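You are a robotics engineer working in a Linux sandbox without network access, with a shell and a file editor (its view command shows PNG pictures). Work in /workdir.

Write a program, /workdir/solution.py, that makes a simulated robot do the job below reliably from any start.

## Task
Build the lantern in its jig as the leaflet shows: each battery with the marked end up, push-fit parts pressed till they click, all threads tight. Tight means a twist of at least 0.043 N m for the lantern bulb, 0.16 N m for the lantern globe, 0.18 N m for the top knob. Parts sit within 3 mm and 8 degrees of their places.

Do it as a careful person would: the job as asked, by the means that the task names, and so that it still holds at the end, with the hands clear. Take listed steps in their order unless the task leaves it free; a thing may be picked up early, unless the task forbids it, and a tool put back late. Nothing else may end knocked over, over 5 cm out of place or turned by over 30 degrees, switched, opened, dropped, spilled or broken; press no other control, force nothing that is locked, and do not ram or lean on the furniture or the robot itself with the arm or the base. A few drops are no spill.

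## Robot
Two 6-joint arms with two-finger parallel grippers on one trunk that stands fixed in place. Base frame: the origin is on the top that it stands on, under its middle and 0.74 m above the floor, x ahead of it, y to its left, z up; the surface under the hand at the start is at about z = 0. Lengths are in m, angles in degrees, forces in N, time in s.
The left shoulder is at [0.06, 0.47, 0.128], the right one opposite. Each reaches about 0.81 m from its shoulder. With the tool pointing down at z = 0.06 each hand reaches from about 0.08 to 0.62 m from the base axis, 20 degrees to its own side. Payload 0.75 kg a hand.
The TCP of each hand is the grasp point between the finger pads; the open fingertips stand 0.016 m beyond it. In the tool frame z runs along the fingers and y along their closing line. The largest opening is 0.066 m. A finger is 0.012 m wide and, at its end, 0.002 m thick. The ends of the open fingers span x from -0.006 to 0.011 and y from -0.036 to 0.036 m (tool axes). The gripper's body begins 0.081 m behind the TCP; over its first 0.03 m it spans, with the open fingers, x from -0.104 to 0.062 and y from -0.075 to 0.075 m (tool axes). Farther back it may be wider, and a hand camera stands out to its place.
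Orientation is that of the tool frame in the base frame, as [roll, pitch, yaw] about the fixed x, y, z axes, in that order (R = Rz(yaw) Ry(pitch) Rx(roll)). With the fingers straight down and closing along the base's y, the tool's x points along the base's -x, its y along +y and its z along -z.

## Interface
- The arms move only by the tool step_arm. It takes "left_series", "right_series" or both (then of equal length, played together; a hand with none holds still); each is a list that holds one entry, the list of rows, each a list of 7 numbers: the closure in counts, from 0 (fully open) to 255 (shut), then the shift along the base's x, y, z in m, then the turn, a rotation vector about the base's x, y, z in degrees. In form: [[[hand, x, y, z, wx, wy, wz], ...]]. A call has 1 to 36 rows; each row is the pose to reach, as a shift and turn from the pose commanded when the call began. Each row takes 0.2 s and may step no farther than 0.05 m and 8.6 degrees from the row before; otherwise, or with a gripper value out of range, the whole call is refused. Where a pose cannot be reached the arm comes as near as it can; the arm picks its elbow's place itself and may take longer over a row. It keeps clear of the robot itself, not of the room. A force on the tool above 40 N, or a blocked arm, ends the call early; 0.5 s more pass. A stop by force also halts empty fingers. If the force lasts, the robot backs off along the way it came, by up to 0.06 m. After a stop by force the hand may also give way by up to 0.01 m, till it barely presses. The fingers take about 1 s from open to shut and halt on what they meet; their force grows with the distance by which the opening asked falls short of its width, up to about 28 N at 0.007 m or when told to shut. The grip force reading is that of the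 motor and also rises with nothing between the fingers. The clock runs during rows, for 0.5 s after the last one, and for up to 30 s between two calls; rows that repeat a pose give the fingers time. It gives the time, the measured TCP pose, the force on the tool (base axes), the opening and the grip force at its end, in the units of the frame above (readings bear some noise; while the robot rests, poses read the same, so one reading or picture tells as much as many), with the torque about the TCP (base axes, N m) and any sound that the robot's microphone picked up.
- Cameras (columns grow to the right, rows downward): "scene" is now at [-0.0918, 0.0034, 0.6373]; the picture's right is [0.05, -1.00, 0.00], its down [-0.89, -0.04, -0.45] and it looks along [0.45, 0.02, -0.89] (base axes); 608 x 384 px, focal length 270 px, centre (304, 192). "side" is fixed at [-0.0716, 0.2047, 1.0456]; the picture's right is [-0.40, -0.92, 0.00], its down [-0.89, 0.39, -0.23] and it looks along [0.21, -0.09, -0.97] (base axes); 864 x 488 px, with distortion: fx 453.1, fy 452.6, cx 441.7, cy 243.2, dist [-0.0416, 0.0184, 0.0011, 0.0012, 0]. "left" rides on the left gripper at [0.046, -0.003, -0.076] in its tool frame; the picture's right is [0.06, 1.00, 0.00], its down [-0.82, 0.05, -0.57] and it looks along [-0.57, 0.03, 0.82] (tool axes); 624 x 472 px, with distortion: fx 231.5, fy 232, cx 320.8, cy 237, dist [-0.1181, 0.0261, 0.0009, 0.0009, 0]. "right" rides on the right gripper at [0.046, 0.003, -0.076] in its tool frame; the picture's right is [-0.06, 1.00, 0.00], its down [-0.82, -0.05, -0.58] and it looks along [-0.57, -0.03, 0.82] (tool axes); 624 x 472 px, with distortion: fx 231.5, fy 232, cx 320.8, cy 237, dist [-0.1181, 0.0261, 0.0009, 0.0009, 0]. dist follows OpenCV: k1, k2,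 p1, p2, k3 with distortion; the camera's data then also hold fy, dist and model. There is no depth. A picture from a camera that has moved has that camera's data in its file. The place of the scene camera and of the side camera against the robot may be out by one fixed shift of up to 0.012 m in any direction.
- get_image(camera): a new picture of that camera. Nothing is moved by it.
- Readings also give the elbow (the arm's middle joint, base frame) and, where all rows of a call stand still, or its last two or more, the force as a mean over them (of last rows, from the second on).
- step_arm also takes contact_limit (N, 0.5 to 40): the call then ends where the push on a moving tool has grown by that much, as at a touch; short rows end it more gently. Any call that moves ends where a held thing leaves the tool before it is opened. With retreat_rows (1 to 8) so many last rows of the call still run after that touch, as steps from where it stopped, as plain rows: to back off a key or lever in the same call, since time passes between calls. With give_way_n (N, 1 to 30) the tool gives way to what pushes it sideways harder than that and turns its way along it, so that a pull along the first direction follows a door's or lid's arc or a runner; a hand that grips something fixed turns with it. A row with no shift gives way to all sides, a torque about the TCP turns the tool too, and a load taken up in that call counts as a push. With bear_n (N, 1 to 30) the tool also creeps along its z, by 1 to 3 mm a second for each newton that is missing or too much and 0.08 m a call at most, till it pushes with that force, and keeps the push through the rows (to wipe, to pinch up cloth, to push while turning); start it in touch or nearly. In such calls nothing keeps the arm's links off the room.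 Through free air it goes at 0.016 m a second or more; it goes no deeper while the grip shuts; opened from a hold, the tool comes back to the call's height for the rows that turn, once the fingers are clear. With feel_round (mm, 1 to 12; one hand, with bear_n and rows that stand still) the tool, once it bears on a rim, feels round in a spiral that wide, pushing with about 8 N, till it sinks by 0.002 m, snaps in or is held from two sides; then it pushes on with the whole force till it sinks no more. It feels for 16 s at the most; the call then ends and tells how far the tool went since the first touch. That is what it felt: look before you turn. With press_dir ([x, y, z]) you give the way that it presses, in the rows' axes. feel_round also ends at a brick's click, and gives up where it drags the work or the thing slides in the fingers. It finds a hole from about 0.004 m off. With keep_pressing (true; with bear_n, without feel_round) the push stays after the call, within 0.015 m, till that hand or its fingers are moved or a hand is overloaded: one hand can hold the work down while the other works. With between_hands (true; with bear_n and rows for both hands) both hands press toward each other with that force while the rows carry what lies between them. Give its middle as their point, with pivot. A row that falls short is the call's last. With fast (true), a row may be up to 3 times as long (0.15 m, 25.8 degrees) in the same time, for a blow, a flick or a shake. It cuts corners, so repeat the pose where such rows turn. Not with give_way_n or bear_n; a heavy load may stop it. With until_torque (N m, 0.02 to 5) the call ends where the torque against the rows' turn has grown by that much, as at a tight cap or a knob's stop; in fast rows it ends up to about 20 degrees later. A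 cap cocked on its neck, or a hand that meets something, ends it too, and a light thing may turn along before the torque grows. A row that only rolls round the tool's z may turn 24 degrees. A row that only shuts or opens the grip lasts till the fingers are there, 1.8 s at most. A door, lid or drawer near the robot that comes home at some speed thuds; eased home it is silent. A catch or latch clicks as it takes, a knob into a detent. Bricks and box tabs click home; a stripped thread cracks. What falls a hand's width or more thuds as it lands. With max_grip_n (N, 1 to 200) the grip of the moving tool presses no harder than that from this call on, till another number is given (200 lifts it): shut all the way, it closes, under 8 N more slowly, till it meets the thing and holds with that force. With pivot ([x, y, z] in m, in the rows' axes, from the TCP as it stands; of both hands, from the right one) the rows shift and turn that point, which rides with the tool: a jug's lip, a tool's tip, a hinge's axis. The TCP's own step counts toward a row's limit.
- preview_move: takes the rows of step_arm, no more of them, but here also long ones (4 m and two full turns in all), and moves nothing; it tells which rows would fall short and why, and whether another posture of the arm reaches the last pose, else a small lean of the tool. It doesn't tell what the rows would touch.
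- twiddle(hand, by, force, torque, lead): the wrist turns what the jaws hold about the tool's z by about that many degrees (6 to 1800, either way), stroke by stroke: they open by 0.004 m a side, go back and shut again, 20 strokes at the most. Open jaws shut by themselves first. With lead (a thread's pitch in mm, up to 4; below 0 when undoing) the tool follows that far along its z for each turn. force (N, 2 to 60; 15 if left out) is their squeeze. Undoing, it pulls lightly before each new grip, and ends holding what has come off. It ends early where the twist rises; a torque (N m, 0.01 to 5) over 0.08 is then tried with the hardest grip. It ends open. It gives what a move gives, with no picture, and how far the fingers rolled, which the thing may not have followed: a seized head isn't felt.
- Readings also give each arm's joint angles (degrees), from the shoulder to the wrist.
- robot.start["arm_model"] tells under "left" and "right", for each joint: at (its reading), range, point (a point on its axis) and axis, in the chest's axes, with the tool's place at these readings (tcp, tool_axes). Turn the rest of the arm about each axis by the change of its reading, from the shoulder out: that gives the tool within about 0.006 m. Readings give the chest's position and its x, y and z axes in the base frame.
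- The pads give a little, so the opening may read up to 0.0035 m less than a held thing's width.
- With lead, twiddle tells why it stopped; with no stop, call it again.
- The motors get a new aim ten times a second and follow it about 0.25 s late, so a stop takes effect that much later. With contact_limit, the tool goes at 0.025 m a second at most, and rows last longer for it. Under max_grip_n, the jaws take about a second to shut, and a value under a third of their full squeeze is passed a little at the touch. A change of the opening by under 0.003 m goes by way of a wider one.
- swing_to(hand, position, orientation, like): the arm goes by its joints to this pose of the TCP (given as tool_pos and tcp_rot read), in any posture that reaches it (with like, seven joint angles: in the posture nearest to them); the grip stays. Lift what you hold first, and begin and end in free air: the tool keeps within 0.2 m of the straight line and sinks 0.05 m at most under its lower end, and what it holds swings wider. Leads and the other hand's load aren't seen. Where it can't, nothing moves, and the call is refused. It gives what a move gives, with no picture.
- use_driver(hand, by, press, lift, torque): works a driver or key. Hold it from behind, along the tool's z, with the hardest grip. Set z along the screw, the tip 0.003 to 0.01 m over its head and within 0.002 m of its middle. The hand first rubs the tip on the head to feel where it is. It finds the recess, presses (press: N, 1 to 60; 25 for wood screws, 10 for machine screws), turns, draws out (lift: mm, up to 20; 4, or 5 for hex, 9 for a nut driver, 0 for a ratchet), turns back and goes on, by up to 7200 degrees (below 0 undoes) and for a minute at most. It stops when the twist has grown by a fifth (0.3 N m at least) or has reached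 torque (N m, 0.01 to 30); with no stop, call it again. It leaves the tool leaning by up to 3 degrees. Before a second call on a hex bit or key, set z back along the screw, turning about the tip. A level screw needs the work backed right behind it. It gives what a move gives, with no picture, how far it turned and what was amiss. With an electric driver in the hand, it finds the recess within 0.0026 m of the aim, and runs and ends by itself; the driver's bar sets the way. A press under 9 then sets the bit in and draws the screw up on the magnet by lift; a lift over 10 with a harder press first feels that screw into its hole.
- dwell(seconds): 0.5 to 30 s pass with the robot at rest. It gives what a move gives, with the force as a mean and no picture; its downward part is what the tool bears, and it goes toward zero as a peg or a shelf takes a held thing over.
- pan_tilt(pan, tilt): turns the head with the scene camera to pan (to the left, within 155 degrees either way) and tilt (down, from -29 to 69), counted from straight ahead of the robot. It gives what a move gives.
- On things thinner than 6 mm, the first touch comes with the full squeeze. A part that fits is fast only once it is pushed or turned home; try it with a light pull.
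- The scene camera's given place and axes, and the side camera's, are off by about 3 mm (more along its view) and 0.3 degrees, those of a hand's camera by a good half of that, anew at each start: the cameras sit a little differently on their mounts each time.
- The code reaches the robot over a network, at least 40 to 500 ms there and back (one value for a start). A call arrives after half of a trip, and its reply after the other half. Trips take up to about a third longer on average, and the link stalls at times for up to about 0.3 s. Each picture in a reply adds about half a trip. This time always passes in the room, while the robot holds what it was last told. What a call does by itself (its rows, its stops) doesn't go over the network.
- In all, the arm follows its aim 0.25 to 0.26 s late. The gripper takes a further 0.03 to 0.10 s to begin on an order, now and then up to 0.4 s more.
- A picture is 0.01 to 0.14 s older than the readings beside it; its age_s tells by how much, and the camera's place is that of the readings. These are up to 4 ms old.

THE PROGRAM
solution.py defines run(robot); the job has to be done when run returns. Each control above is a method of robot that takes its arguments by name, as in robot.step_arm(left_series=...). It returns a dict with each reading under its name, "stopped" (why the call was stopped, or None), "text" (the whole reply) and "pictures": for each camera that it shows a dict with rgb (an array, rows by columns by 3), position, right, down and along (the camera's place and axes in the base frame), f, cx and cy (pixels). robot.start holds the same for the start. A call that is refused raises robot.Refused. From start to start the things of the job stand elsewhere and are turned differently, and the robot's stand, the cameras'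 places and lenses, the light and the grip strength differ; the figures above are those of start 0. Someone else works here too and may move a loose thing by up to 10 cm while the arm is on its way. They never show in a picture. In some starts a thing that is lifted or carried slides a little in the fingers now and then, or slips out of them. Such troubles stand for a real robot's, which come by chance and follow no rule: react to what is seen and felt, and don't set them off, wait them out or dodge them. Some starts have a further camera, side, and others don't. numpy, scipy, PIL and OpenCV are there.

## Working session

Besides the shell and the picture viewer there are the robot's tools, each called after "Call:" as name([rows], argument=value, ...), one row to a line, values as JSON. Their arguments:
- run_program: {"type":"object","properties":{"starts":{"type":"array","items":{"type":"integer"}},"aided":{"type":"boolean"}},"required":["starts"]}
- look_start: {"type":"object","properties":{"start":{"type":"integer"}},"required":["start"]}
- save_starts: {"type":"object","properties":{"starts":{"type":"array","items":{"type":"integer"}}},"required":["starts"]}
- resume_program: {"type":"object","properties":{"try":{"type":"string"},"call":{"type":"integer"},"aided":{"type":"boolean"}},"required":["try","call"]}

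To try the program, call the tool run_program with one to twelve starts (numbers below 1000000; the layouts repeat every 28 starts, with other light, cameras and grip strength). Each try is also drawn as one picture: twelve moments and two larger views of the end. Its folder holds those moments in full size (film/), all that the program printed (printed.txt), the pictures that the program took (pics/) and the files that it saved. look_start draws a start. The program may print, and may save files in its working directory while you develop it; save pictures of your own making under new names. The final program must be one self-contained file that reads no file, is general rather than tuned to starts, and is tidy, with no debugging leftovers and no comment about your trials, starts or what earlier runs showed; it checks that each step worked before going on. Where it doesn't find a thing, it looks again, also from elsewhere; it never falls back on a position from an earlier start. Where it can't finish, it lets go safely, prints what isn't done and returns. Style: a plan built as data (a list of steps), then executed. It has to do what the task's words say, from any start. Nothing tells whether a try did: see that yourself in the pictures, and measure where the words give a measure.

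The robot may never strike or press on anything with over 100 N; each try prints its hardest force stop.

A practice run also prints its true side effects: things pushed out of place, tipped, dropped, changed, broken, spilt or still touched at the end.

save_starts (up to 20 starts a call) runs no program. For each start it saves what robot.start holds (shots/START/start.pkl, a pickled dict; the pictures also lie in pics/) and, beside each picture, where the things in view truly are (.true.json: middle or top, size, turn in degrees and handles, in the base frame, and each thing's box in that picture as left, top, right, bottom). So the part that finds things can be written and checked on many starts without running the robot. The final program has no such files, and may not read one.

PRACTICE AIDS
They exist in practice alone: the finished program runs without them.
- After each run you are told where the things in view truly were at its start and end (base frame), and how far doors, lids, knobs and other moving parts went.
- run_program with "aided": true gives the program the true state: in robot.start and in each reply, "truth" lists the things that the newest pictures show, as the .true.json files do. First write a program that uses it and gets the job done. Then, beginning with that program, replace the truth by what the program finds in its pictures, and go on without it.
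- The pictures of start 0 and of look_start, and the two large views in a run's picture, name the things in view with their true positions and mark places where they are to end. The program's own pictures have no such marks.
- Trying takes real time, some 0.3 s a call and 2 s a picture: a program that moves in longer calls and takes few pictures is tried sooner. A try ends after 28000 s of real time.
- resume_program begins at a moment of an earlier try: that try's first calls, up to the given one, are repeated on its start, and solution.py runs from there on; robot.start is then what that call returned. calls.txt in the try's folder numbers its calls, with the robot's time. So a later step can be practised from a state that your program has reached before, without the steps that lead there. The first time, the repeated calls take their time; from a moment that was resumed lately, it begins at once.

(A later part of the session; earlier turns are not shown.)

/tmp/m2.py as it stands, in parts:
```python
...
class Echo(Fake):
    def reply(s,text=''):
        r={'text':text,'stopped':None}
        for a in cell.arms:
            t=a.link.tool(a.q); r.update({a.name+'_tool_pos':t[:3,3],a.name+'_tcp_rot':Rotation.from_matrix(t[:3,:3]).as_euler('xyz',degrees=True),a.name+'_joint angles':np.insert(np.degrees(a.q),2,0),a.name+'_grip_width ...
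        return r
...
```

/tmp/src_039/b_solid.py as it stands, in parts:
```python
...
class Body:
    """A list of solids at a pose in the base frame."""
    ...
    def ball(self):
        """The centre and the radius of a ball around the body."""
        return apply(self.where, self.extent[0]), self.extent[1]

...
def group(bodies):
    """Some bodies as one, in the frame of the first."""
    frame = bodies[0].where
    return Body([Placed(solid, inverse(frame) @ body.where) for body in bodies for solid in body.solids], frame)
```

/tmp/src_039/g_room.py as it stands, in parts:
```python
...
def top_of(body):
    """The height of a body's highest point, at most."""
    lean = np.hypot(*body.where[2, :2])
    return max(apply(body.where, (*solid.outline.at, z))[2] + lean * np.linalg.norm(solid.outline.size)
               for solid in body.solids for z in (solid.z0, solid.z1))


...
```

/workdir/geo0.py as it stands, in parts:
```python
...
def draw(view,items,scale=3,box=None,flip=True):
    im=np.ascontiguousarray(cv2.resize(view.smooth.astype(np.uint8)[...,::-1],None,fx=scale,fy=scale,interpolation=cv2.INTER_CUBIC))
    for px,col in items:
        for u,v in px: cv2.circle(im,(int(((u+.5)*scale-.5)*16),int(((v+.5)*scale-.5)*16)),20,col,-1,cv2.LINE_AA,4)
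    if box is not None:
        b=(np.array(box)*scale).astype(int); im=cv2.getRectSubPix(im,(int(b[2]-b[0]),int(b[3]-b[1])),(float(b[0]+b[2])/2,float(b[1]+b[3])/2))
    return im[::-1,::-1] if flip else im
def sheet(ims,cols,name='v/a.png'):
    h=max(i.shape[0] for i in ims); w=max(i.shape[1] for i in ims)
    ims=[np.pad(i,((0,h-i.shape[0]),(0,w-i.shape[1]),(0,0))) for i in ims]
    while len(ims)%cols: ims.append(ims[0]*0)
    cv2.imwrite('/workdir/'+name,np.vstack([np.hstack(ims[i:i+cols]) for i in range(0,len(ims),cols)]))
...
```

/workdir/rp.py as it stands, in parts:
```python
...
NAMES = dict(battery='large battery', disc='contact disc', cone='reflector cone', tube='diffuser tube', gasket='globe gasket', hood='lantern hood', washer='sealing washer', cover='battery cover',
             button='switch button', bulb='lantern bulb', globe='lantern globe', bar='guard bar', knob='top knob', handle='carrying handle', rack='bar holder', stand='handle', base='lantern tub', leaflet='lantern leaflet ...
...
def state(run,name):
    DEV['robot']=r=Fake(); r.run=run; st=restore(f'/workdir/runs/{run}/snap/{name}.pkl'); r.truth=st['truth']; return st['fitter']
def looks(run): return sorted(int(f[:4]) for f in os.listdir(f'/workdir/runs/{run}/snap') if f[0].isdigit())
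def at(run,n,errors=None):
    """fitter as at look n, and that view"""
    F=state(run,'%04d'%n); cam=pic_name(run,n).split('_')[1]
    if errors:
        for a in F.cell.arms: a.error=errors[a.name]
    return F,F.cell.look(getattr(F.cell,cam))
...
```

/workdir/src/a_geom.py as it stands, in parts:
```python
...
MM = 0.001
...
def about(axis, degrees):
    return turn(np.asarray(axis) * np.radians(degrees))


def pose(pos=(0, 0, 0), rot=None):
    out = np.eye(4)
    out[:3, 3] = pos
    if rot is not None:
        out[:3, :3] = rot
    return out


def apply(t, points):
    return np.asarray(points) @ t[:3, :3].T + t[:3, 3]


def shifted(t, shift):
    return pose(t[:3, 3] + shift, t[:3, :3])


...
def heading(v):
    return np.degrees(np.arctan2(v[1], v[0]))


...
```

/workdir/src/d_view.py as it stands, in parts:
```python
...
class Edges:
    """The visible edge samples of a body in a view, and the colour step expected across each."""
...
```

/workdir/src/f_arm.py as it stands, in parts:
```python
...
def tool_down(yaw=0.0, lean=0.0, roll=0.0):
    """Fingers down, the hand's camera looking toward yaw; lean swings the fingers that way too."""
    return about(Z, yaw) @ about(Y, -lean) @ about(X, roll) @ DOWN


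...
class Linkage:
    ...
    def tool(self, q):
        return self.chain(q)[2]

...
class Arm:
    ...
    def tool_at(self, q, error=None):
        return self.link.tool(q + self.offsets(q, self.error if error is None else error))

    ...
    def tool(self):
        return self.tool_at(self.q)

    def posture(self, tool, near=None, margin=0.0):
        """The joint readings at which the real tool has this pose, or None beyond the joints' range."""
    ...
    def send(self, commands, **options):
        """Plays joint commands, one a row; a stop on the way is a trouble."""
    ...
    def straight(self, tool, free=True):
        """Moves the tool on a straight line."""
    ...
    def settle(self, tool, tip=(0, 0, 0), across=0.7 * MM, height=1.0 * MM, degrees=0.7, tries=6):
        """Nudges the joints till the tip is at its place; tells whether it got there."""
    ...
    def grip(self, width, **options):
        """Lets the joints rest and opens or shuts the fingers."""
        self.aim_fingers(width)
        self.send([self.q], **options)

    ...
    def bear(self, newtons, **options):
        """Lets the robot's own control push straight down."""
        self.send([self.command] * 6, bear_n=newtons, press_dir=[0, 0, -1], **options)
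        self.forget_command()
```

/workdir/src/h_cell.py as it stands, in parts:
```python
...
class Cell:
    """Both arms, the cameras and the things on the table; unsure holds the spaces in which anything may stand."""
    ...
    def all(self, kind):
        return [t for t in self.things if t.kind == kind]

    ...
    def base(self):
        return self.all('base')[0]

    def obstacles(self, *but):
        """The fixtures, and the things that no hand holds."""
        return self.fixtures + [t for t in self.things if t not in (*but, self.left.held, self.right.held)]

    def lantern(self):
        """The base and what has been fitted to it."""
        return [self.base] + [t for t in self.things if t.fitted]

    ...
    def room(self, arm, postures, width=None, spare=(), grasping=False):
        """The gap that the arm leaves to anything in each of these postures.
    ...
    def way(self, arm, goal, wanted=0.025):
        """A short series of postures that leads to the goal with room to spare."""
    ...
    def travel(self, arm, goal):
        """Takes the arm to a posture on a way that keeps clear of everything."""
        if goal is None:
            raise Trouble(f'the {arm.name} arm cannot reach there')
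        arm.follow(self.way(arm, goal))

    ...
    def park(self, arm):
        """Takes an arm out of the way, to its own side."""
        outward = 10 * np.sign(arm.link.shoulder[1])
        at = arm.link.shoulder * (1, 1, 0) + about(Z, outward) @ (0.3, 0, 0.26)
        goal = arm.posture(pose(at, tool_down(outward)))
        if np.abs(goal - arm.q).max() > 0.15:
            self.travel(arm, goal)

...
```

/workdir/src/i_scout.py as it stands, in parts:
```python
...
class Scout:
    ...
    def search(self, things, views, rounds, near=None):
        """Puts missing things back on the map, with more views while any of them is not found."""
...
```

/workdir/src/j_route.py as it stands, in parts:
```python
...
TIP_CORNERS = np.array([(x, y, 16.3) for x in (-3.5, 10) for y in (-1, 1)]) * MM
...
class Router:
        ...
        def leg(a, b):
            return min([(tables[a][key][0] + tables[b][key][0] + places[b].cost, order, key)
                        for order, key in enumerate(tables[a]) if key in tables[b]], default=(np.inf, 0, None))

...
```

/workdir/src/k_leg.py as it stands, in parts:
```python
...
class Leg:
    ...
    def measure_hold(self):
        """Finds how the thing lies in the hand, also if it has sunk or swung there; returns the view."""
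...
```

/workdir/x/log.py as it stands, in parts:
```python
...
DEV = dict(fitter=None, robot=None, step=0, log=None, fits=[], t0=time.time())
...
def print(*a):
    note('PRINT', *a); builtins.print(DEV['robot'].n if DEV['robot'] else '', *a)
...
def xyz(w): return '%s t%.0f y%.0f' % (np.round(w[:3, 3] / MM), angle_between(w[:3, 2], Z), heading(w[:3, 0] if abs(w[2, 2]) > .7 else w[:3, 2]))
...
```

```bash
cd /workdir && cat t17.py; cat src/d_view.py
```

```text
from rp import *
ims=[]
for a in sys.argv[1:]:
    run,n=a.split(':'); F,v=at(run,int(n)); leg=F.leg; arm=leg.arm; before=arm.tool@leg.anchor
    F.cell.look=lambda arm:v
    try: leg.measure_hold()
    except Trouble as t: print(t)
    o=F.cell.obstacles()
    e=Edges(v,Body(leg.thing.solids,before),o); box=np.r_[e.pixels.min(0)-25,e.pixels.max(0)+25]; sc=300/(box[2:]-box[:2]).max()
    e2=Edges(v,Body(leg.thing.solids,arm.tool@arm.in_hand),o)
    ims+=[draw(v,[(e.pixels,(0,0,255))],sc,box),draw(v,[(e2.pixels,(255,0,255))],sc,box)]
sheet(ims,4)

# ---------------------------------------------------------------- pictures

class View:
    """One picture with its lens and its place (camera to base frame).

    doubt is the covariance of that place; hands, robot_balls and last_row tell what of it the robot hides.
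    """

    lattices = {}

    def __init__(self, picture):
        self.smooth = cv2.GaussianBlur(np.asarray(picture['rgb'])[..., :3].astype(np.float32), (0, 0), 0.7)
        self.focal = np.array([picture['f'], picture.get('fy', picture['f'])], float)
        self.centre = np.array([picture['cx'], picture['cy']], float) - 0.5
        self.dist = np.array(picture.get('dist', np.zeros(5)), float)
        axes = np.array([picture['right'], picture['down'], picture['along']], float).T
        self.where = pose(picture['position'], Rotation.from_matrix(axes).as_matrix())
        self.size = np.array(self.smooth.shape[1::-1])
        self.doubt, self.traits = spread(0, 0), None
        self.hands, self.robot_balls, self.last_row = [], [], self.size[1]

    @property
    def eye(self):
        return self.where[:3, 3]

    def exact(self):
        """The same view with no doubt about its place, to measure things against the camera itself."""
        twin = copy(self)
        twin.doubt = spread(0, 0)
        return twin

    def distort(self, flat):
        k1, k2, p1, p2, k3 = self.dist
        x, y = flat[..., 0], flat[..., 1]
        r2 = np.minimum(x * x + y * y, 9.0)
        gain = 1 + r2 * (k1 + r2 * (k2 + r2 * k3))
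        return np.stack([x * gain + 2 * p1 * x * y + p2 * (r2 + 2 * x * x),
                         y * gain + 2 * p2 * x * y + p1 * (r2 + 2 * y * y)], -1)

    def image_of(self, local):
        """Pixels of points given in the camera's frame."""
        return self.centre + self.focal * self.distort(local[..., :2] / np.maximum(local[..., 2:], 1e-3))

    def project(self, points):
        return self.image_of(apply(inverse(self.where), points))

    def rays(self, pixels):
        want = (np.asarray(pixels, float) - self.centre) / self.focal
        flat = want.copy()
        for _ in range(12):
            flat = np.clip(flat + want - self.distort(flat), -3, 3)
        return unit(np.concatenate([flat, np.ones_like(flat[..., :1])], -1)) @ self.where[:3, :3].T

    def lattice(self, step):
        """Evenly spaced pixels and their rays."""
        key = step, *self.focal, *self.centre
        if key not in self.lattices:
            pixels = np.stack(np.meshgrid(*(np.arange(0, n, step) for n in self.size)), -1).reshape(-1, 2)
            self.lattices[key] = pixels, self.rays(pixels) @ self.where[:3, :3]
        pixels, rays = self.lattices[key]
        return pixels, rays @ self.where[:3, :3].T

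    def inside(self, pixels, margin=2):
        return np.all((pixels >= margin) & (pixels <= self.size - 1 - margin), axis=-1)

    def colours(self, pixels):
        grid = np.asarray(pixels, np.float32)
        rows = grid.reshape(len(grid), -1, 2)
        out = cv2.remap(self.smooth, rows[..., 0], rows[..., 1], cv2.INTER_CUBIC, borderMode=cv2.BORDER_REPLICATE)
        return out.reshape(grid.shape[:-1] + (3,))


TONE = np.array([[0.23, 0.23, 0.23], [0.8, -0.8, 0.0], [0.4, 0.4, -0.8]]).T


class Edges:
    """The visible edge samples of a body in a view, and the colour step expected across each."""

    def __init__(self, view, body, others=()):
        self.view = view
        points, tangents, trust, run = body.edges(view.eye)
        world = apply(body.where, points)
        pixels = view.project(world)
        along = view.project(world + 1e-4 * tangents @ body.where[:3, :3].T) - pixels
        normals = unit(np.c_[-along[:, 1], along[:, 0]])
        rays = np.vstack([unit(world - view.eye), view.rays(pixels - 1.2 * normals), view.rays(pixels + 1.2 * normals)])
        own, own_colour = (a.reshape(3, -1) for a in body.cast(view.eye, rays))
        other, other_colour = (a.reshape(3, -1) for a in nearest_hit(view.hands + list(others), view.eye, rays))
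        distance = np.linalg.norm(world - view.eye, axis=1)
        colour = np.where(own <= other, own_colour, other_colour)
        self.step = (PALETTE[colour[2]] - PALETTE[colour[1]]) @ TONE
        self.any = (colour[1:] >= COLOUR_ID['mirror']).any(axis=0)
        keep = (view.inside(pixels, 4) & (own[0] > distance - 0.4 * MM) & (other.min(axis=0) > distance - 1.5 * MM)
                & ((np.linalg.norm(self.step, axis=1) > 15) | (self.any & (colour[1] != colour[2])))
                & ((world - view.eye) @ view.where[:3, 2] > 0.02))
        self.step = unit(self.step)
        self.points, self.pixels, self.normals, self.trust, self.run = points, pixels, normals, trust, run
        self.keep(keep)

    def keep(self, which):
        for name in ('points', 'pixels', 'normals', 'trust', 'run', 'step', 'any'):
            setattr(self, name, getattr(self, name)[which])

    def __len__(self):
        return len(self.points)

    def strength(self, slope):
        """How well colour slopes (samples by places by 3) match the expected steps."""
        size = np.linalg.norm(slope, axis=-1) + 1e-6
        agree = np.where(self.any[:, None], 0.7, np.einsum('nkc,nc->nk', slope, self.step) / size)
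        return size * np.clip(agree * 2, 0, 1)

    def search(self, reach):
        """Per sample: how far along its normal the edge lies (pixels), and how clear it is (0 to 1)."""
        offsets = np.arange(-2 * reach - 2, 2 * reach + 3) / 2
        tone = self.view.colours(self.pixels[:, None] + offsets[:, None] * self.normals[:, None]) @ TONE
        strength = self.strength(tone[:, 2:] - tone[:, :-2])
        offsets = offsets[1:-1]
        left, middle, right = strength[:, :-2], strength[:, 1:-1], strength[:, 2:]
        liking = np.sqrt(middle) * ((middle >= left) & (middle > right)) * np.exp(-0.5 * (offsets[1:-1] / reach) ** 2)
        best = np.arange(len(self)), liking.argmax(axis=1)
        bend = np.minimum(left[best] - 2 * middle[best] + right[best], -1e-6)
        offset = offsets[1:-1][best[1]] + 0.25 * np.clip((left[best] - right[best]) / bend, -1, 1)
        return offset, np.clip((middle[best] - 2.0) / 5, 0, 1) * (liking[best] > 0)

    def best_shift(self, reach):
        """The shift of the whole outline in the picture that fits best."""
        reach = int(reach)
        slope_x, slope_y = (cv2.Sobel(self.view.smooth, cv2.CV_32F, *d, scale=0.125) @ TONE for d in ((1, 0), (0, 1)))
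        pad = ((reach, reach), (reach, reach), (0, 0))
        slope_x, slope_y = np.pad(slope_x, pad), np.pad(slope_y, pad)
        total = np.zeros((2 * reach + 1, 2 * reach + 1))
        for i in range(0, len(self), 1 + len(self) // 200):
            u, v = np.round(self.pixels[i]).astype(int)
            window = np.s_[v:v + 2 * reach + 1, u:u + 2 * reach + 1]
            slope = slope_x[window] * self.normals[i, 0] + slope_y[window] * self.normals[i, 1]
            score = 0.6 * np.linalg.norm(slope, axis=-1) if self.any[i] else slope @ self.step[i]
            total += np.clip(score / 10, -0.3, 1)
        v, u = np.unravel_index(cv2.GaussianBlur(total, (0, 0), 0.8).argmax(), total.shape)
        return np.array([u - reach, v - reach], float)
```

```bash
cd /workdir && cat > t28.py <<'E'
from rp import *
ims=[]
for a in sys.argv[1:]:
    run,n=a.split(':'); F,v=at(run,int(n)); leg=F.leg; arm=leg.arm
    tr=[t for t in DEV['robot'].truth if t['name']==NAMES[leg.thing.kind]]
    F.cell.look=lambda arm:v
    try: leg.measure_hold()
    except Trouble as t: print(t)
    o=F.cell.obstacles(); b=Body(leg.thing.solids,arm.tool@arm.in_hand)
    t=min(tr,key=lambda t:np.linalg.norm(t['centre']-b.ball[0]))
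    print(n,'mine',(b.ball[0]/MM).round(1),'axis',np.degrees(b.where[:2,2]).round(1),'truth',t['centre'],t['tilt'],t['foot_top_z'],'base',xyz(F.cell.base.where))
    e2=Edges(v,b,o); v.hands.append(b); e3=Edges(v,group(F.cell.lantern()),[])
    box=np.r_[e2.pixels.min(0)-45,e2.pixels.max(0)+45]; sc=420/(box[2:]-box[:2]).max()
    ims+=[draw(v,[],sc,box),draw(v,[(e2.pixels,(255,0,255)),(e3.pixels,(255,0,0))],sc,box)]
sheet(ims,4)
E
python3 t28.py 041_start24:74 041_start24:108 041_start24:123 041_start24:200
```

```text
  74  hold [-0.7  0.3  0.4] [1.3 2.6 0. ]  a0.86/54 w 31.7
74 mine [325.7 136.9  80.4] axis [ 2.1 -1. ] truth [0.323, 0.138, 0.084] 0 [0.054, 0.115] base [348. 113.  -0.] t0 y-1
 108  hold [-0.9  0.5  1.1] [ 0.4  0.2 -0. ]  a0.83/59 a0.42/62 a0.56/62 a0.51/58 w 31.5
108 mine [371.4  89.7  80. ] axis [ 3.  -0.7] truth [0.367, 0.093, 0.085] 8 [0.052, 0.119] base [348. 113.  -0.] t0 y-1
 123  hold [-1.   0.4  0.8] [ 0.   2.5 -0. ]  a0.72/54 a0.52/57 a0.54/61 a0.53/56 w 31.5
123 mine [370.3  90.   81.5] axis [ 0.2 -0.6] truth [0.365, 0.094, 0.087] 9 [0.054, 0.12] base [349. 113.  -0.] t0 y-1
 200  hold [-2.2  0.3  1.3] [-0.4  3.8  0.1]  a0.82/47 a0.67/51 a0.65/51 a0.53/51 w 31.5
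200 mine [369.3  91.7  82.1] axis [ 2.8 -2.8] truth [0.364, 0.096, 0.088] 8 [0.055, 0.121] base [348. 113.  -0.] t0 y-1
```

View /workdir/v/a.png

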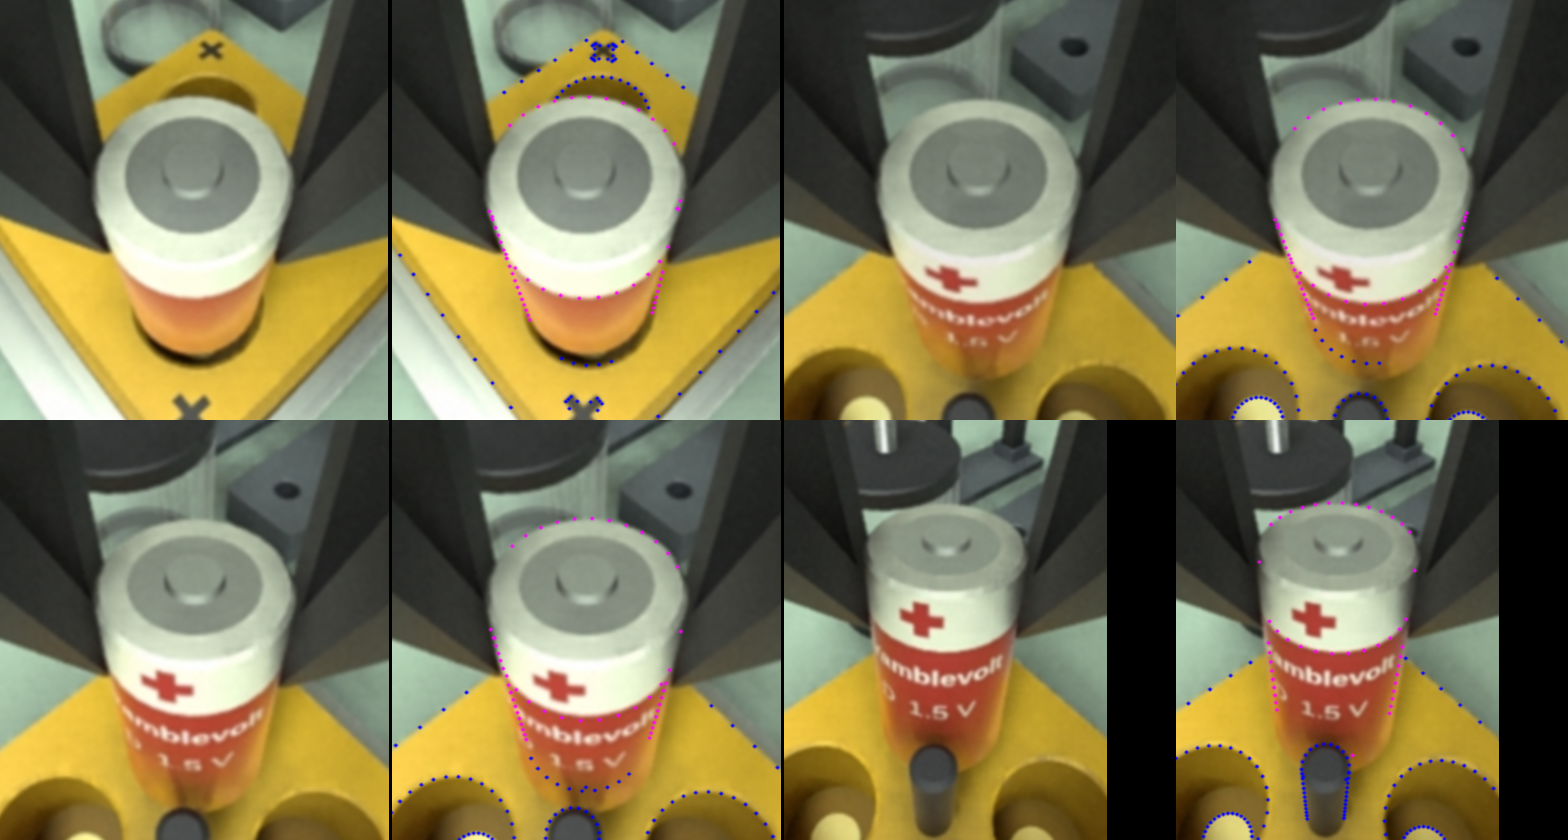

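```bash
cd /workdir && grep -A1 "'battery': \[" runs/039_start9/solution.py | head -3; cat > t29.py <<'E'
from rp import *
run=sys.argv[1]; last=None
for n in looks(run):
    state(run,'%04d'%n); tr=DEV['robot'].truth or []
    s=[(t['centre'],t['tilt']) for t in tr if t['name']=='large battery' and abs(t['centre'][0]-float(sys.argv[2]))<.04 and abs(t['centre'][1]-.115)<.04 and t['centre'][2]<.07]
    key=[t[1] for t in s]
    if key!=last: print(n,s)
    last=key
E
python3 t29.py 041_start3 0.295 | tail -22 | cut -c1-200
```

```text
    'battery': [rod(16.4, 0, 45.7, 'red'), rod(16.4, 45.7, 59.6, 'white', edges='tf'),
                rod(4.7, 59.6, 61.4, 'white', edges='')],
4 []
80 [([0.272, 0.138, 0.041], 0)]
105 [([0.319, 0.092, 0.041], 0), ([0.272, 0.138, 0.041], 0)]
149 [([0.319, 0.092, 0.041], 0), ([0.272, 0.138, 0.041], 0), ([0.319, 0.139, 0.041], 180)]
219 [([0.319, 0.092, 0.041], 0), ([0.273, 0.092, 0.041], 180), ([0.272, 0.138, 0.041], 0), ([0.319, 0.138, 0.041], 180)]
```

View /workdir/runs/041_start3/film.png

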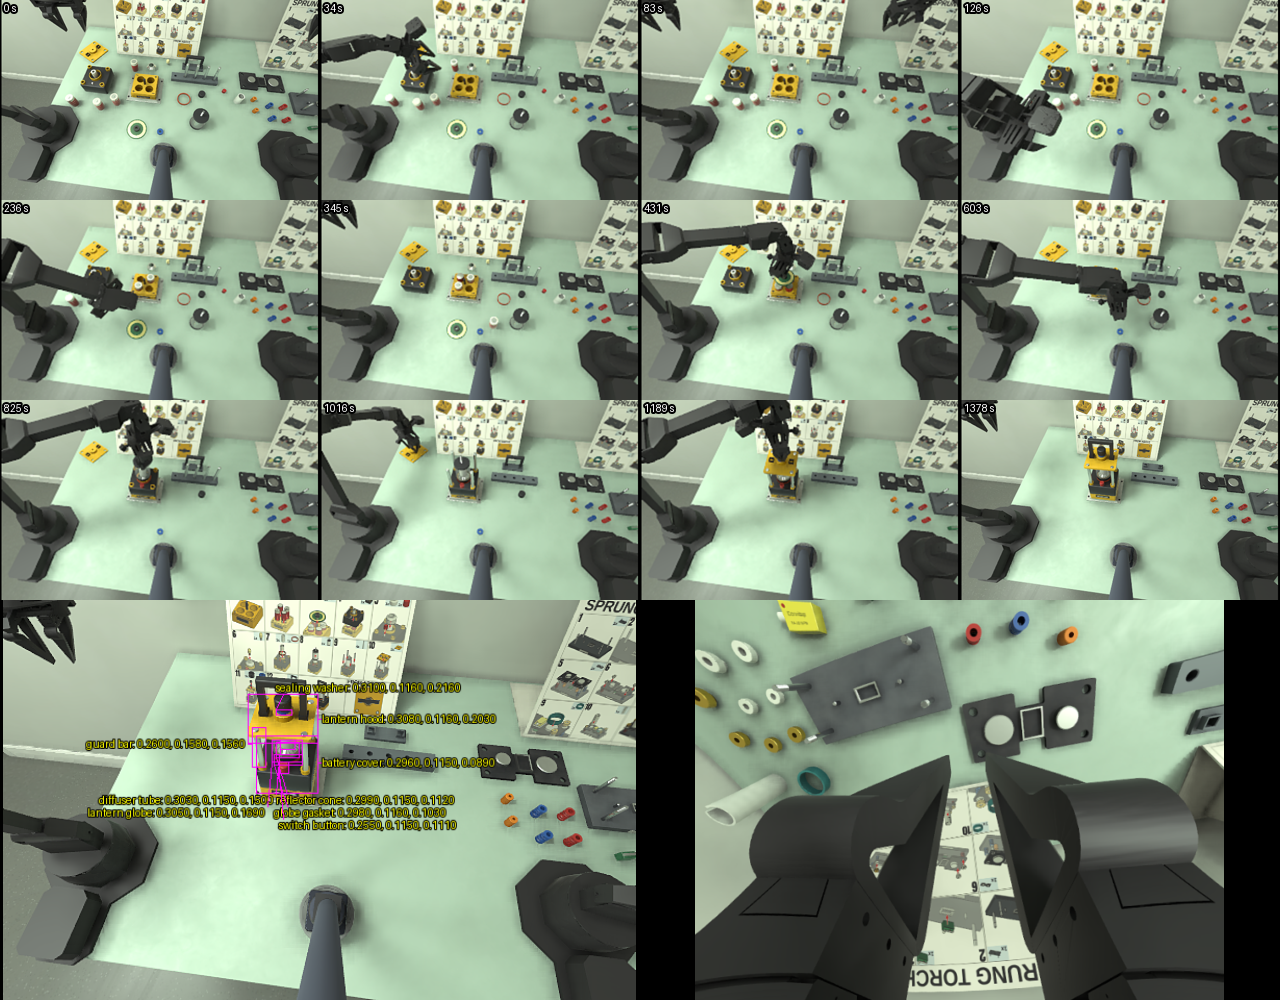

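```bash
cd /workdir && for s in 3 22 23 25 26 27 1 4; do echo "-- $s"; awk '/STEP 19/{f=1} f' runs/041_start$s/log.txt | grep "LEG\|lower\|aligned" | sed 's/  */ /g' | cut -c1-170; done; ls runs/041_start3/film; tail -22 runs/041_start3/calls.txt | cut -c1-100 | tr '\n' ';'
```

```text
-- 3
 856 LEG handle right hold 4 lean 52 cost 2.1 [ 452. -105. 4.] t0 y-2 -> SEAT cpu 0
 886 aligned [-0.9 -2.2 9. ] F [-1.9 -5.4 -2.8]
 891 lower True [-1.4 2.3 -1.6] lags 2.3:6N 4.7:8N 7.0:13N 9.3:12N {'snap'}
-- 22
 797 LEG handle right hold 3 lean 45 cost 4.4 [493. 39. 4.] t0 y1 -> [140. 210. 0.] t0 y0 cpu 1
 814 aligned [-0.3 -1.3 2.7] F [-0.5 0.9 2.9]
 816 lower True [-0.2 -0.5 -2.5] lags -2.1:1N -0.1:1N 
 819 LEG handle left hold 0 lean 0 cost 1.0 [139. 209. -0.] t0 y-180 -> SEAT cpu 0
 838 aligned [ 0.6 0.1 11.7] F [ 2.3 -1.2 1.5]
 842 lower True [-0.9 -1.1 -1. ] lags 3.1:10N 3.6:16N 0.0:6N -0.2:6N {'snap'}
-- 23
 838 LEG handle right hold 5 lean 60 cost 2.3 [488. -30. 4.] t0 y3 -> SEAT cpu 0
 860 aligned [-0.1 -0.1 11.4] F [ 7.8 10. 2.8]
 862 lower True [-1.5 -0.1 -1. ] lags -3.0:-2N -3.0:4N {'snap'}
-- 25
 964 LEG handle right hold 1 lean 15 cost 3.8 [478. -57. 4.] t0 y3 -> [190. 0. 0.] t0 y0 cpu 1
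 985 aligned [-1.3 -1. 2.3] F [2.1 5.7 0.7]
 987 lower True [ 0.1 -1.6 -2.5] lags 1.0:4N 0.1:1N 
 990 LEG handle left hold 0 lean 0 cost 1.0 [188. -2. 0.] t0 y180 -> SEAT cpu 0
1013 aligned [ 0.3 -0.5 12.8] F [-5.2 4.5 -3.9]
1017 lower False [-0.5 -4.6 9.9] lags 4.5:9N 5.1:15N 7.1:20N 9.5:22N 
1023 aligned [-0.1 -0.1 13. ] F [-5.5 5.3 -3.6]
1027 lower False [0.9 1.3 9.8] lags 4.4:10N 4.4:18N 6.9:22N 9.3:24N 
1031 aligned [ 0.3 0.2 13.3] F [-3.7 2.7 -5. ]
1037 lower True [ 2.1 -2. -2.2] lags -0.8:3N -1.4:4N -1.2:5N 1.2:5N 3.3:7N 4.5:19N {'snap'}
-- 26
 761 LEG handle right hold 5 lean 60 cost 2.4 [ 492. -110. 5.] t0 y2 -> SEAT cpu 0
 776 aligned [ 0.3 -0.5 13.2] F [7.2 9.4 1.6]
 779 lower False [-0.7 1.2 8.3] lags 1.1:4N 5.3:8N 7.4:11N 
 782 aligned [-0.5 0.3 11.6] F [6.8 9. 1.2]
 786 lower True [-0.5 0.5 1.5] lags 2.1:10N -1.3:4N 2.4:-4N 2.4:6N {'snap'}
-- 27
 864 LEG handle right hold 5 lean 60 cost 2.4 [483. -95. 4.] t0 y-1 -> SEAT cpu 0
 884 aligned [ 0.2 -0. 12.7] F [-4.5 -5. -2.3]
 889 lower True [ 0.2 0. -2.6] lags -2.3:2N 2.6:7N 0.2:1N 2.0:1N 2.8:10N {'snap'}
-- 1
 945 LEG handle right hold 4 lean 52 cost 2.2 [ 432. -125. 4.] t0 y-1 -> SEAT cpu 0
 968 aligned [-0. 0.1 11.6] F [ 7. 11.2 3.9]
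 972 lower True [ 0.6 0.6 -1.7] lags -5.4:1N -0.9:-3N 0.1:3N 1.2:3N {'snap'}
-- 4
 921 LEG handle right hold 5 lean 60 cost 2.3 [489. -58. 4.] t0 y4 -> SEAT cpu 0
 941 aligned [-0.3 -0.5 12.1] F [ 7.3 10.9 3.2]
 944 lower True [-1.9 0.9 -1.2] lags -1.3:4N -2.1:4N -0.7:6N {'snap'}
00_0s.png
01_34s.png
02_83s.png
03_126s.png
04_236s.png
05_345s.png
06_431s.png
07_603s.png
08_825s.png
09_1016s.png
10_1189s.png
11_1378s.png
873 1351.8 s step_arm;874 1351.9 s get_image;875 1353.5 s step_arm;876 1354.6 s step_arm;877 1355.5 s step_arm;878 1356.3 s step_arm;879 1357.6 s step_arm;880 1357.8 s get_image;881 1359.5 s step_arm;882 1360.6 s step_arm;883 1361.7 s step_arm;884 1362.5 s step_arm;885 1363.5 s step_arm;886 1364.4 s step_arm;887 1365.5 s step_arm;888 1366.4 s step_arm;889 1367.3 s step_arm;890 1368.2 s step_arm;891 1370.0 s step_arm;892 1372.0 s step_arm;893 1373.1 s step_arm;894 1378.2 s step_arm;
```

```bash
cd /workdir && awk '/STEP 19/{f=1} f' runs/041_start3/log.txt | sed 's/  */ /g' | cut -c1-200; cat > t30.py <<'E'
from rp import *
for run in sys.argv[1:]:
    F=state(run,'end'); c=F.cell; arm=F.leg.arm; h=c.all('handle')[0]
    print(run,arm.name,'handle',xyz(h.where),'tool',(arm.tool[:3,3]/MM).round(1),'z axis',arm.tool[:3,2].round(2),'q',np.degrees(arm.q).round(),'cmd',np.degrees(arm.command).round(),'F',arm.force,'w',arm.width)
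    tips=apply(arm.tool,TIP_CORNERS*(1,arm.width/MM/2,1)); print(' tips',(tips/MM).round(0).tolist(),'top',top_of(h))
    outward = 10 * np.sign(arm.link.shoulder[1]); at_=arm.link.shoulder * (1, 1, 0) + about(Z, outward) @ (0.3, 0, 0.26)
    goal=arm.posture(pose(at_,tool_down(outward))); w=c.way(arm,goal); qs=[arm.q]+w
    for a,b in zip(qs,qs[1:]):
        p=np.linspace(a,b,12); print('  ',np.degrees(b).round(),(c.room(arm,p)/MM).round())
E
python3 t30.py 041_start3 041_start27 041_start1
```

```text
 856 == STEP 19 handle clock 1326 real 2223 cpu 198
 856 LEG handle right hold 4 lean 52 cost 2.1 [ 452. -105. 4.] t0 y-2 -> SEAT cpu 0
 859 sighted stand True [-0.1 -0.2 0.5][ 0.1 -0. 0.1] a0.94/53
 859 sighted handle True [ 0.4 -1.3 0.4][-1. -0.3 -0.1] a0.95/41
 872 hold [-0.9 0.9 -0.4] [-1.3 -1.1 0.7] a0.87/31 w 13.1
 874 hold [-1.2 0.2 -0.3] [-0.4 -0.8 1.2] a0.81/31 a0.52/32 a0.47/32 a0.44/36 w 13.1
 880 hold [-0.7 0.9 -0.6] [-0.3 -1. -0.2] a0.79/24 a0.81/27 a0.33/28 a0.40/31 w 13.1
 880 base [ 0.3 0.2 -0. ][-0. 0. -0.9] a0.89/128 seen [ 0.5 -0. -0.3]
 886 aligned [-0.9 -2.2 9. ] F [-1.9 -5.4 -2.8]
 891 >> heard: snap
 891 lower True [-1.4 2.3 -1.6] lags 2.3:6N 4.7:8N 7.0:13N 9.3:12N {'snap'}
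 894 PRINT steps done 20 clock 1378 real 2300 cpu 200
041_start3 right handle [299. 112. 195.] t0 y-1 tool [300.2 106.9 279. ] z axis [ 0.   0.8 -0.6] q [ 62.  27.  56.  26.  52. -33.] cmd [ 62.  26.  55.  27.  52. -33.] F [ -6.  -10.1  -4.3] w 0.0182
 tips [[310.0, 121.0, 271.0], [291.0, 122.0, 271.0], [309.0, 113.0, 261.0], [291.0, 113.0, 261.0]] top 0.2710540068132279
   [ 62.  28.  48.  24.  59. -30.] [ 1.  1.  1.  1.  3.  5.  8. 10. 13. 16. 18. 21.]
   [ -9. -11.  96.  -0.  94.   2.] [21. 40. 40. 40. 40. 40. 40. 40. 40. 40. 40. 40.]
041_start27 right handle [349. 115. 195.] t0 y-1 tool [349.3 107.2 303.2] z axis [ 0.   0.9 -0.5] q [ 56.  29.  54.  37.  48. -50.] cmd [ 56.  30.  54.  38.  48. -50.] F [-5.9 -8.2 -3.8] w 0.0178
 tips [[358.0, 123.0, 298.0], [341.0, 123.0, 298.0], [358.0, 116.0, 287.0], [341.0, 117.0, 286.0]] top 0.2703344289526205
   [ 33.   1.  65.  28.  61. -41.] [18. 33. 40. 40. 40. 40. 40. 40. 40. 40. 40. 40.]
   [ -8. -11.  97.  -3.  93.  -3.] [40. 40. 40. 40. 40. 40. 40. 40. 40. 40. 40. 40.]
041_start1 right handle [297. 113. 195.] t0 y-0 tool [295.8 104.9 303.1] z axis [ 0.   0.8 -0.6] q [ 62.  27.  52.  24.  57. -35.] cmd [ 62.  28.  51.  24.  58. -35.] F [ -5.8 -10.1  -5.9] w 0.0179
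 tips [[305.0, 120.0, 295.0], [287.0, 120.0, 295.0], [305.0, 111.0, 285.0], [287.0, 111.0, 285.0]] top 0.27092587440277754
   [ 38.   2.  65.  19.  68. -31.] [16. 28. 40. 40. 40. 40. 40. 40. 40. 40. 40. 40.]
   [ -9. -11.  96.  -2.  95.  -1.] [40. 40. 40. 40. 40. 40. 40. 40. 40. 40. 40. 40.]
```

```bash
cd /workdir && cat build.py; cat > x/bear.py <<'E'
def run(robot):
    np.set_printoptions(precision=1, suppress=True)
    cell=Cell(robot); arm=cell.right; cell.park(cell.left)
    def z(tag): print(tag, arm.tool[:3,3]/MM, 'cmd', arm.tool_at(arm.command)[:3,3]/MM, 'F', arm.force, [l for l in arm.reply['text'].split('\n') if l and not l.startswith(('clock','left','right','chest','head','stops so'))])
    arm.grip(0.002)
    at=np.array([0.14,-0.24,0.04]); T=pose(at,tool_down(heading(at-arm.link.shoulder)))
    cell.travel(arm,arm.posture(shifted(T,Z*.1))); arm.straight(T); arm.settle(T); z('free')
    for lag,press in ((9,0),(9,12),(2,20),(9,4)):
        arm.straight(shifted(T,-Z*.018)); arm.straight(shifted(T,-Z*.018))
        arm.straight(shifted(T,-Z*(.024+lag*MM)),free=False); z('touch %d'%lag)
        if press:
            keep=arm.command.copy(); arm.bear(press); arm.command=keep; z('bear %d'%press)
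            arm.send([arm.command]*2); z('still')
        arm.straight(T,free=False); z('up')
        arm.settle(T)
E
python3 build.py x/bear.py
```

```text
import sys,glob,os
def build(*extra,out='/workdir/solution.py'):
    s=''.join(open(f).read() for f in sorted(glob.glob('/workdir/src/[a-y]_*.py')))
    for f in extra or ['/workdir/src/z_run.py']: s+=open(f).read()
    compile(s,out,'exec'); open(out,'w').write(s); print('built',len(s.split('\n')),'lines')
if __name__=='__main__': build(*sys.argv[1:])
built 2372 lines
```

Call:
run_program(starts=[24], aided=true)

```text
start 24: the program crashed; ended at 13 s after 8 calls; force stops 1, the hardest at 47 N; side effects: none; picture: runs/042_start24/film.png
truly, at the start (base frame, m): large battery middle [0.114, 0.148, 0.031], turned 129.0 degrees; large battery middle [0.136, 0.213, 0.031], turned -172.0 degrees; large battery middle [0.493, 0.176, 0.031], turned 40.0 degrees; large battery middle [0.334, 0.289, 0.031], turned 76.0 degrees; contact disc middle [0.222, 0.367, 0.008], turned 112.0 degrees; reflector cone middle [0.25, -0.02, 0.014], turned -90.0 degrees; diffuser tube middle [0.35, -0.103, 0.024], turned 120.0 degrees; globe gasket middle [0.14, 0.0, 0.004], turned 68.0 degrees; lantern hood middle [0.516, 0.446, 0.009], turned 23.0 degrees; sealing washer middle [0.347, -0.193, 0.004], turned 141.0 degrees; battery cover middle [0.433, 0.289, 0.045], turned -84.0 degrees; switch button middle [0.303, -0.104, 0.008], turned -71.0 degrees; lantern bulb middle [0.236, 0.095, 0.019], turned 60.0 degrees; lantern globe middle [0.447, 0.052, 0.062], turned 89.0 degrees; guard bar middle [0.428, -0.061, 0.058], turned -89.0 degrees; guard bar middle [0.429, -0.106, 0.058], turned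 -89.0 degrees
truly, at the end (base frame, m): large battery middle [0.114, 0.148, 0.031], turned 129.0 degrees; large battery middle [0.136, 0.213, 0.031], turned -172.0 degrees; large battery middle [0.493, 0.176, 0.031], turned 40.0 degrees; large battery middle [0.334, 0.289, 0.031], turned 76.0 degrees; contact disc middle [0.222, 0.367, 0.008], turned 112.0 degrees; reflector cone middle [0.25, -0.02, 0.014], turned -90.0 degrees; diffuser tube middle [0.35, -0.103, 0.024], turned 120.0 degrees; globe gasket middle [0.14, 0.0, 0.004], turned 68.0 degrees; lantern hood middle [0.516, 0.446, 0.009], turned 23.0 degrees; sealing washer middle [0.347, -0.193, 0.004], turned 141.0 degrees; battery cover middle [0.433, 0.289, 0.045], turned -84.0 degrees; switch button middle [0.303, -0.104, 0.008], turned -71.0 degrees; lantern bulb middle [0.236, 0.095, 0.019], turned 60.0 degrees; lantern globe middle [0.447, 0.052, 0.062], turned 89.0 degrees; guard bar middle [0.428, -0.061, 0.058], turned -89.0 degrees; guard bar middle [0.429, -0.106, 0.058], turned -89.0 degrees
free [ 140.5 -239.8   40.6] cmd [ 140.5 -238.4   39.3] F [-1.1 -5.8  0.2] []
Traceback (most recent call last):
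  File "solution.py", line 2366, in run
    arm.straight(shifted(T,-Z*(.024+lag*MM)),free=False); z('touch %d'%lag)
    ~~~~~~~~~~~~^^^^^^^^^^^^^^^^^^^^^^^^^^^^^^^^^^^^^^^^
  File "solution.py", line 715, in repeated
    return move(*args, **options)
  File "solution.py", line 889, in straight
    self.follow(postures, free)
    ~~~~~~~~~~~^^^^^^^^^^^^^^^^
  File "solution.py", line 873, in follow
    self.send(commands[i:i + 30])
    ~~~~~~~~~^^^^^^^^^^^^^^^^^^^^
  File "solution.py", line 852, in send
    raise Trouble(f'the {self.name} arm was {stopped}') if stopped else Short(f'the {self.name} arm fell short')
<run_path>.Trouble: the right arm was stopped in row 2 (right hand): the force on the tool passed its limit at 47 N (the readings are from after the stop); the commanded pose is now the measured one
```

```bash
cd /workdir && sed -i 's/at=np.array(\[0.14,-0.24,0.04\])/at=np.array([0.19,-0.09,0.04])/; s/((9,0),(9,12),(2,20),(9,4))/((4,0),(4,12),(1,20),(4,4))/' x/bear.py && python3 build.py x/bear.py
```

```text
built 2372 lines
```

Call:
run_program(starts=[24], aided=true)

```text
start 24: the program ran to its end; ended at 51 s after 43 calls; force stops 0; side effects: none; picture: runs/043_start24/film.png
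truly, at the start (base frame, m): large battery middle [0.114, 0.148, 0.031], turned 129.0 degrees; large battery middle [0.136, 0.213, 0.031], turned -172.0 degrees; large battery middle [0.493, 0.176, 0.031], turned 40.0 degrees; large battery middle [0.334, 0.289, 0.031], turned 76.0 degrees; contact disc middle [0.222, 0.367, 0.008], turned 112.0 degrees; reflector cone middle [0.25, -0.02, 0.014], turned -90.0 degrees; diffuser tube middle [0.35, -0.103, 0.024], turned 120.0 degrees; globe gasket middle [0.14, 0.0, 0.004], turned 68.0 degrees; lantern hood middle [0.516, 0.446, 0.009], turned 23.0 degrees; sealing washer middle [0.347, -0.193, 0.004], turned 141.0 degrees; battery cover middle [0.433, 0.289, 0.045], turned -84.0 degrees; switch button middle [0.303, -0.104, 0.008], turned -71.0 degrees; lantern bulb middle [0.236, 0.095, 0.019], turned 60.0 degrees; lantern globe middle [0.447, 0.052, 0.062], turned 89.0 degrees; guard bar middle [0.428, -0.061, 0.058], turned -89.0 degrees; guard bar middle [0.429, -0.106, 0.058], turned -89.0 degrees
truly, at the end (base frame, m): large battery middle [0.114, 0.148, 0.031], turned 129.0 degrees; large battery middle [0.136, 0.213, 0.031], turned -172.0 degrees; large battery middle [0.493, 0.176, 0.031], turned 40.0 degrees; large battery middle [0.334, 0.289, 0.031], turned 76.0 degrees; contact disc middle [0.222, 0.367, 0.008], turned 112.0 degrees; reflector cone middle [0.25, -0.02, 0.014], turned -90.0 degrees; diffuser tube middle [0.35, -0.103, 0.024], turned 120.0 degrees; globe gasket middle [0.14, 0.0, 0.004], turned 68.0 degrees; lantern hood middle [0.516, 0.446, 0.009], turned 23.0 degrees; sealing washer middle [0.347, -0.193, 0.004], turned 141.0 degrees; battery cover middle [0.433, 0.289,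 0.045], turned -84.0 degrees; switch button middle [0.303, -0.104, 0.008], turned -71.0 degrees; lantern bulb middle [0.236, 0.095, 0.019], turned 60.0 degrees; lantern globe middle [0.447, 0.052, 0.062], turned 89.0 degrees; guard bar middle [0.428, -0.061, 0.058], turned -89.0 degrees; guard bar middle [0.429, -0.106, 0.058], turned -89.0 degrees
free [189.8 -90.4  39.9] cmd [190.7 -88.9  35. ] F [-2.  -5.9 -0.3] []
touch 4 [190.6 -89.9  16.1] cmd [188.6 -94.2   3.1] F [-0.8 -0.7 14.3] []
up [190.7 -90.2  40.7] cmd [190.3 -86.3  49.1] F [-0.5 -0.2 -4.8] []
touch 4 [190.8 -89.4  16.4] cmd [188.2 -94.1   3.1] F [ 0.5  0.6 16.9] []
bear 12 [190.8 -89.4  16.4] cmd [188.2 -94.1   3.1] F [ 0.3  0.4 14.3] []
still [190.8 -89.4  16.4] cmd [188.2 -94.1   3.1] F [ 0.3  0.4 14.7] []
up [191.  -89.5  40.6] cmd [190.8 -86.5  49.1] F [-0.8 -0.7 -3.8] []
touch 1 [190.3 -89.8  16.4] cmd [189.4 -94.5   6.1] F [0.8 1.6 8. ] []
bear 20 [190.3 -89.9  16.3] cmd [189.4 -94.5   6.1] F [-2.  -5.3 21.7] []
still [190.3 -89.9  16.3] cmd [189.4 -94.5   6.1] F [-1.4 -4.  18.1] []
up [191.2 -89.8  35.7] cmd [190.7 -86.4  49.1] F [-0.3 -0.4 -3.5] []
touch 4 [190.1 -89.5  16.3] cmd [188.  -94.1   3.1] F [-0.9  0.4 18.1] []
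bear 4 [189.7 -90.9  16.5] cmd [188.  -94.1   3.1] F [0.4 2.  6. ] []
still [189.7 -90.9  16.5] cmd [188.  -94.1   3.1] F [1.2 2.8 5.7] []
up [190.3 -89.7  46.5] cmd [191.2 -86.6  49.1] F [ 0.4 -0.8 -3.5] []
```

```bash
cd /workdir && cat > t31.py <<'E'
import re,glob,numpy as np,collections
for f in sorted(glob.glob('/workdir/runs/04[01]_start*/log.txt')):
    arm=None; last=0; S=collections.defaultdict(list); fails=collections.Counter(); kind=None
    for l in open(f):
        m=re.match(r' *(\d+) +(.*)',l)
        if not m: continue
        n,t=int(m[1]),m[2]
        if t.startswith('LEG'): kind,arm=t.split()[1:3]
        if t.startswith('WAY OUT ('): arm='left' if 'left' in t else 'right'
        if t.startswith('hold'): last=n
        if t.startswith('aligned'):
            v=[float(x) for x in re.search(r'\[(.*?)\]',t)[1].split()]
            if v[2]>5: S[arm].append((n-last,np.hypot(*v[:2])))
        if t.startswith('lower False'): fails[kind]+=1
    print(f.split('/')[3],' '.join('%s n%d calls %.1f fail %d'%(a[0],len(v),np.mean([x[0] for x in v]),sum(x[1]>.85 for x in v)) for a,v in sorted(S.items())),dict(fails))
E
python3 t31.py
```

```text
040_start12 l n18 calls 2.7 fail 0 r n3 calls 2.7 fail 0 {'gasket': 1}
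040_start14 l n22 calls 2.2 fail 1 r n3 calls 2.0 fail 0 {'battery': 4}
040_start15 l n17 calls 2.8 fail 2 r n3 calls 1.3 fail 0 {}
040_start16 l n26 calls 2.8 fail 2 r n4 calls 3.5 fail 0 {'battery': 7, 'cover': 3, 'tube': 1, 'bar': 4}
040_start17 l n21 calls 2.5 fail 1 r n3 calls 3.7 fail 1 {'battery': 4, 'gasket': 1}
040_start20 l n19 calls 1.9 fail 0 r n2 calls 6.0 fail 2 {'battery': 1}
040_start21 l n16 calls 2.9 fail 1 r n10 calls 3.0 fail 0 {'tube': 8}
040_start4 l n14 calls 2.9 fail 1 {'battery': 8}
040_start8 l n17 calls 2.4 fail 0 r n2 calls 1.0 fail 0 {}
041_start1 l n17 calls 2.2 fail 0 r n4 calls 3.2 fail 0 {'bar': 1}
041_start22 l n20 calls 2.4 fail 1 {}
041_start23 l n17 calls 2.4 fail 0 r n7 calls 1.9 fail 1 {'button': 3, 'bar': 1}
041_start24 l n165 calls 2.7 fail 6 {'battery': 16, 'cover': 144}
041_start25 l n29 calls 3.3 fail 1 {'battery': 7, 'handle': 2}
041_start26 l n15 calls 1.8 fail 0 r n6 calls 2.3 fail 1 {'handle': 1}
041_start27 l n25 calls 2.3 fail 1 r n5 calls 2.8 fail 0 {'battery': 7, 'button': 3}
041_start3 l n15 calls 2.5 fail 1 r n5 calls 3.4 fail 1 {}
041_start4 l n25 calls 2.4 fail 0 r n3 calls 3.0 fail 0 {'battery': 8}
```

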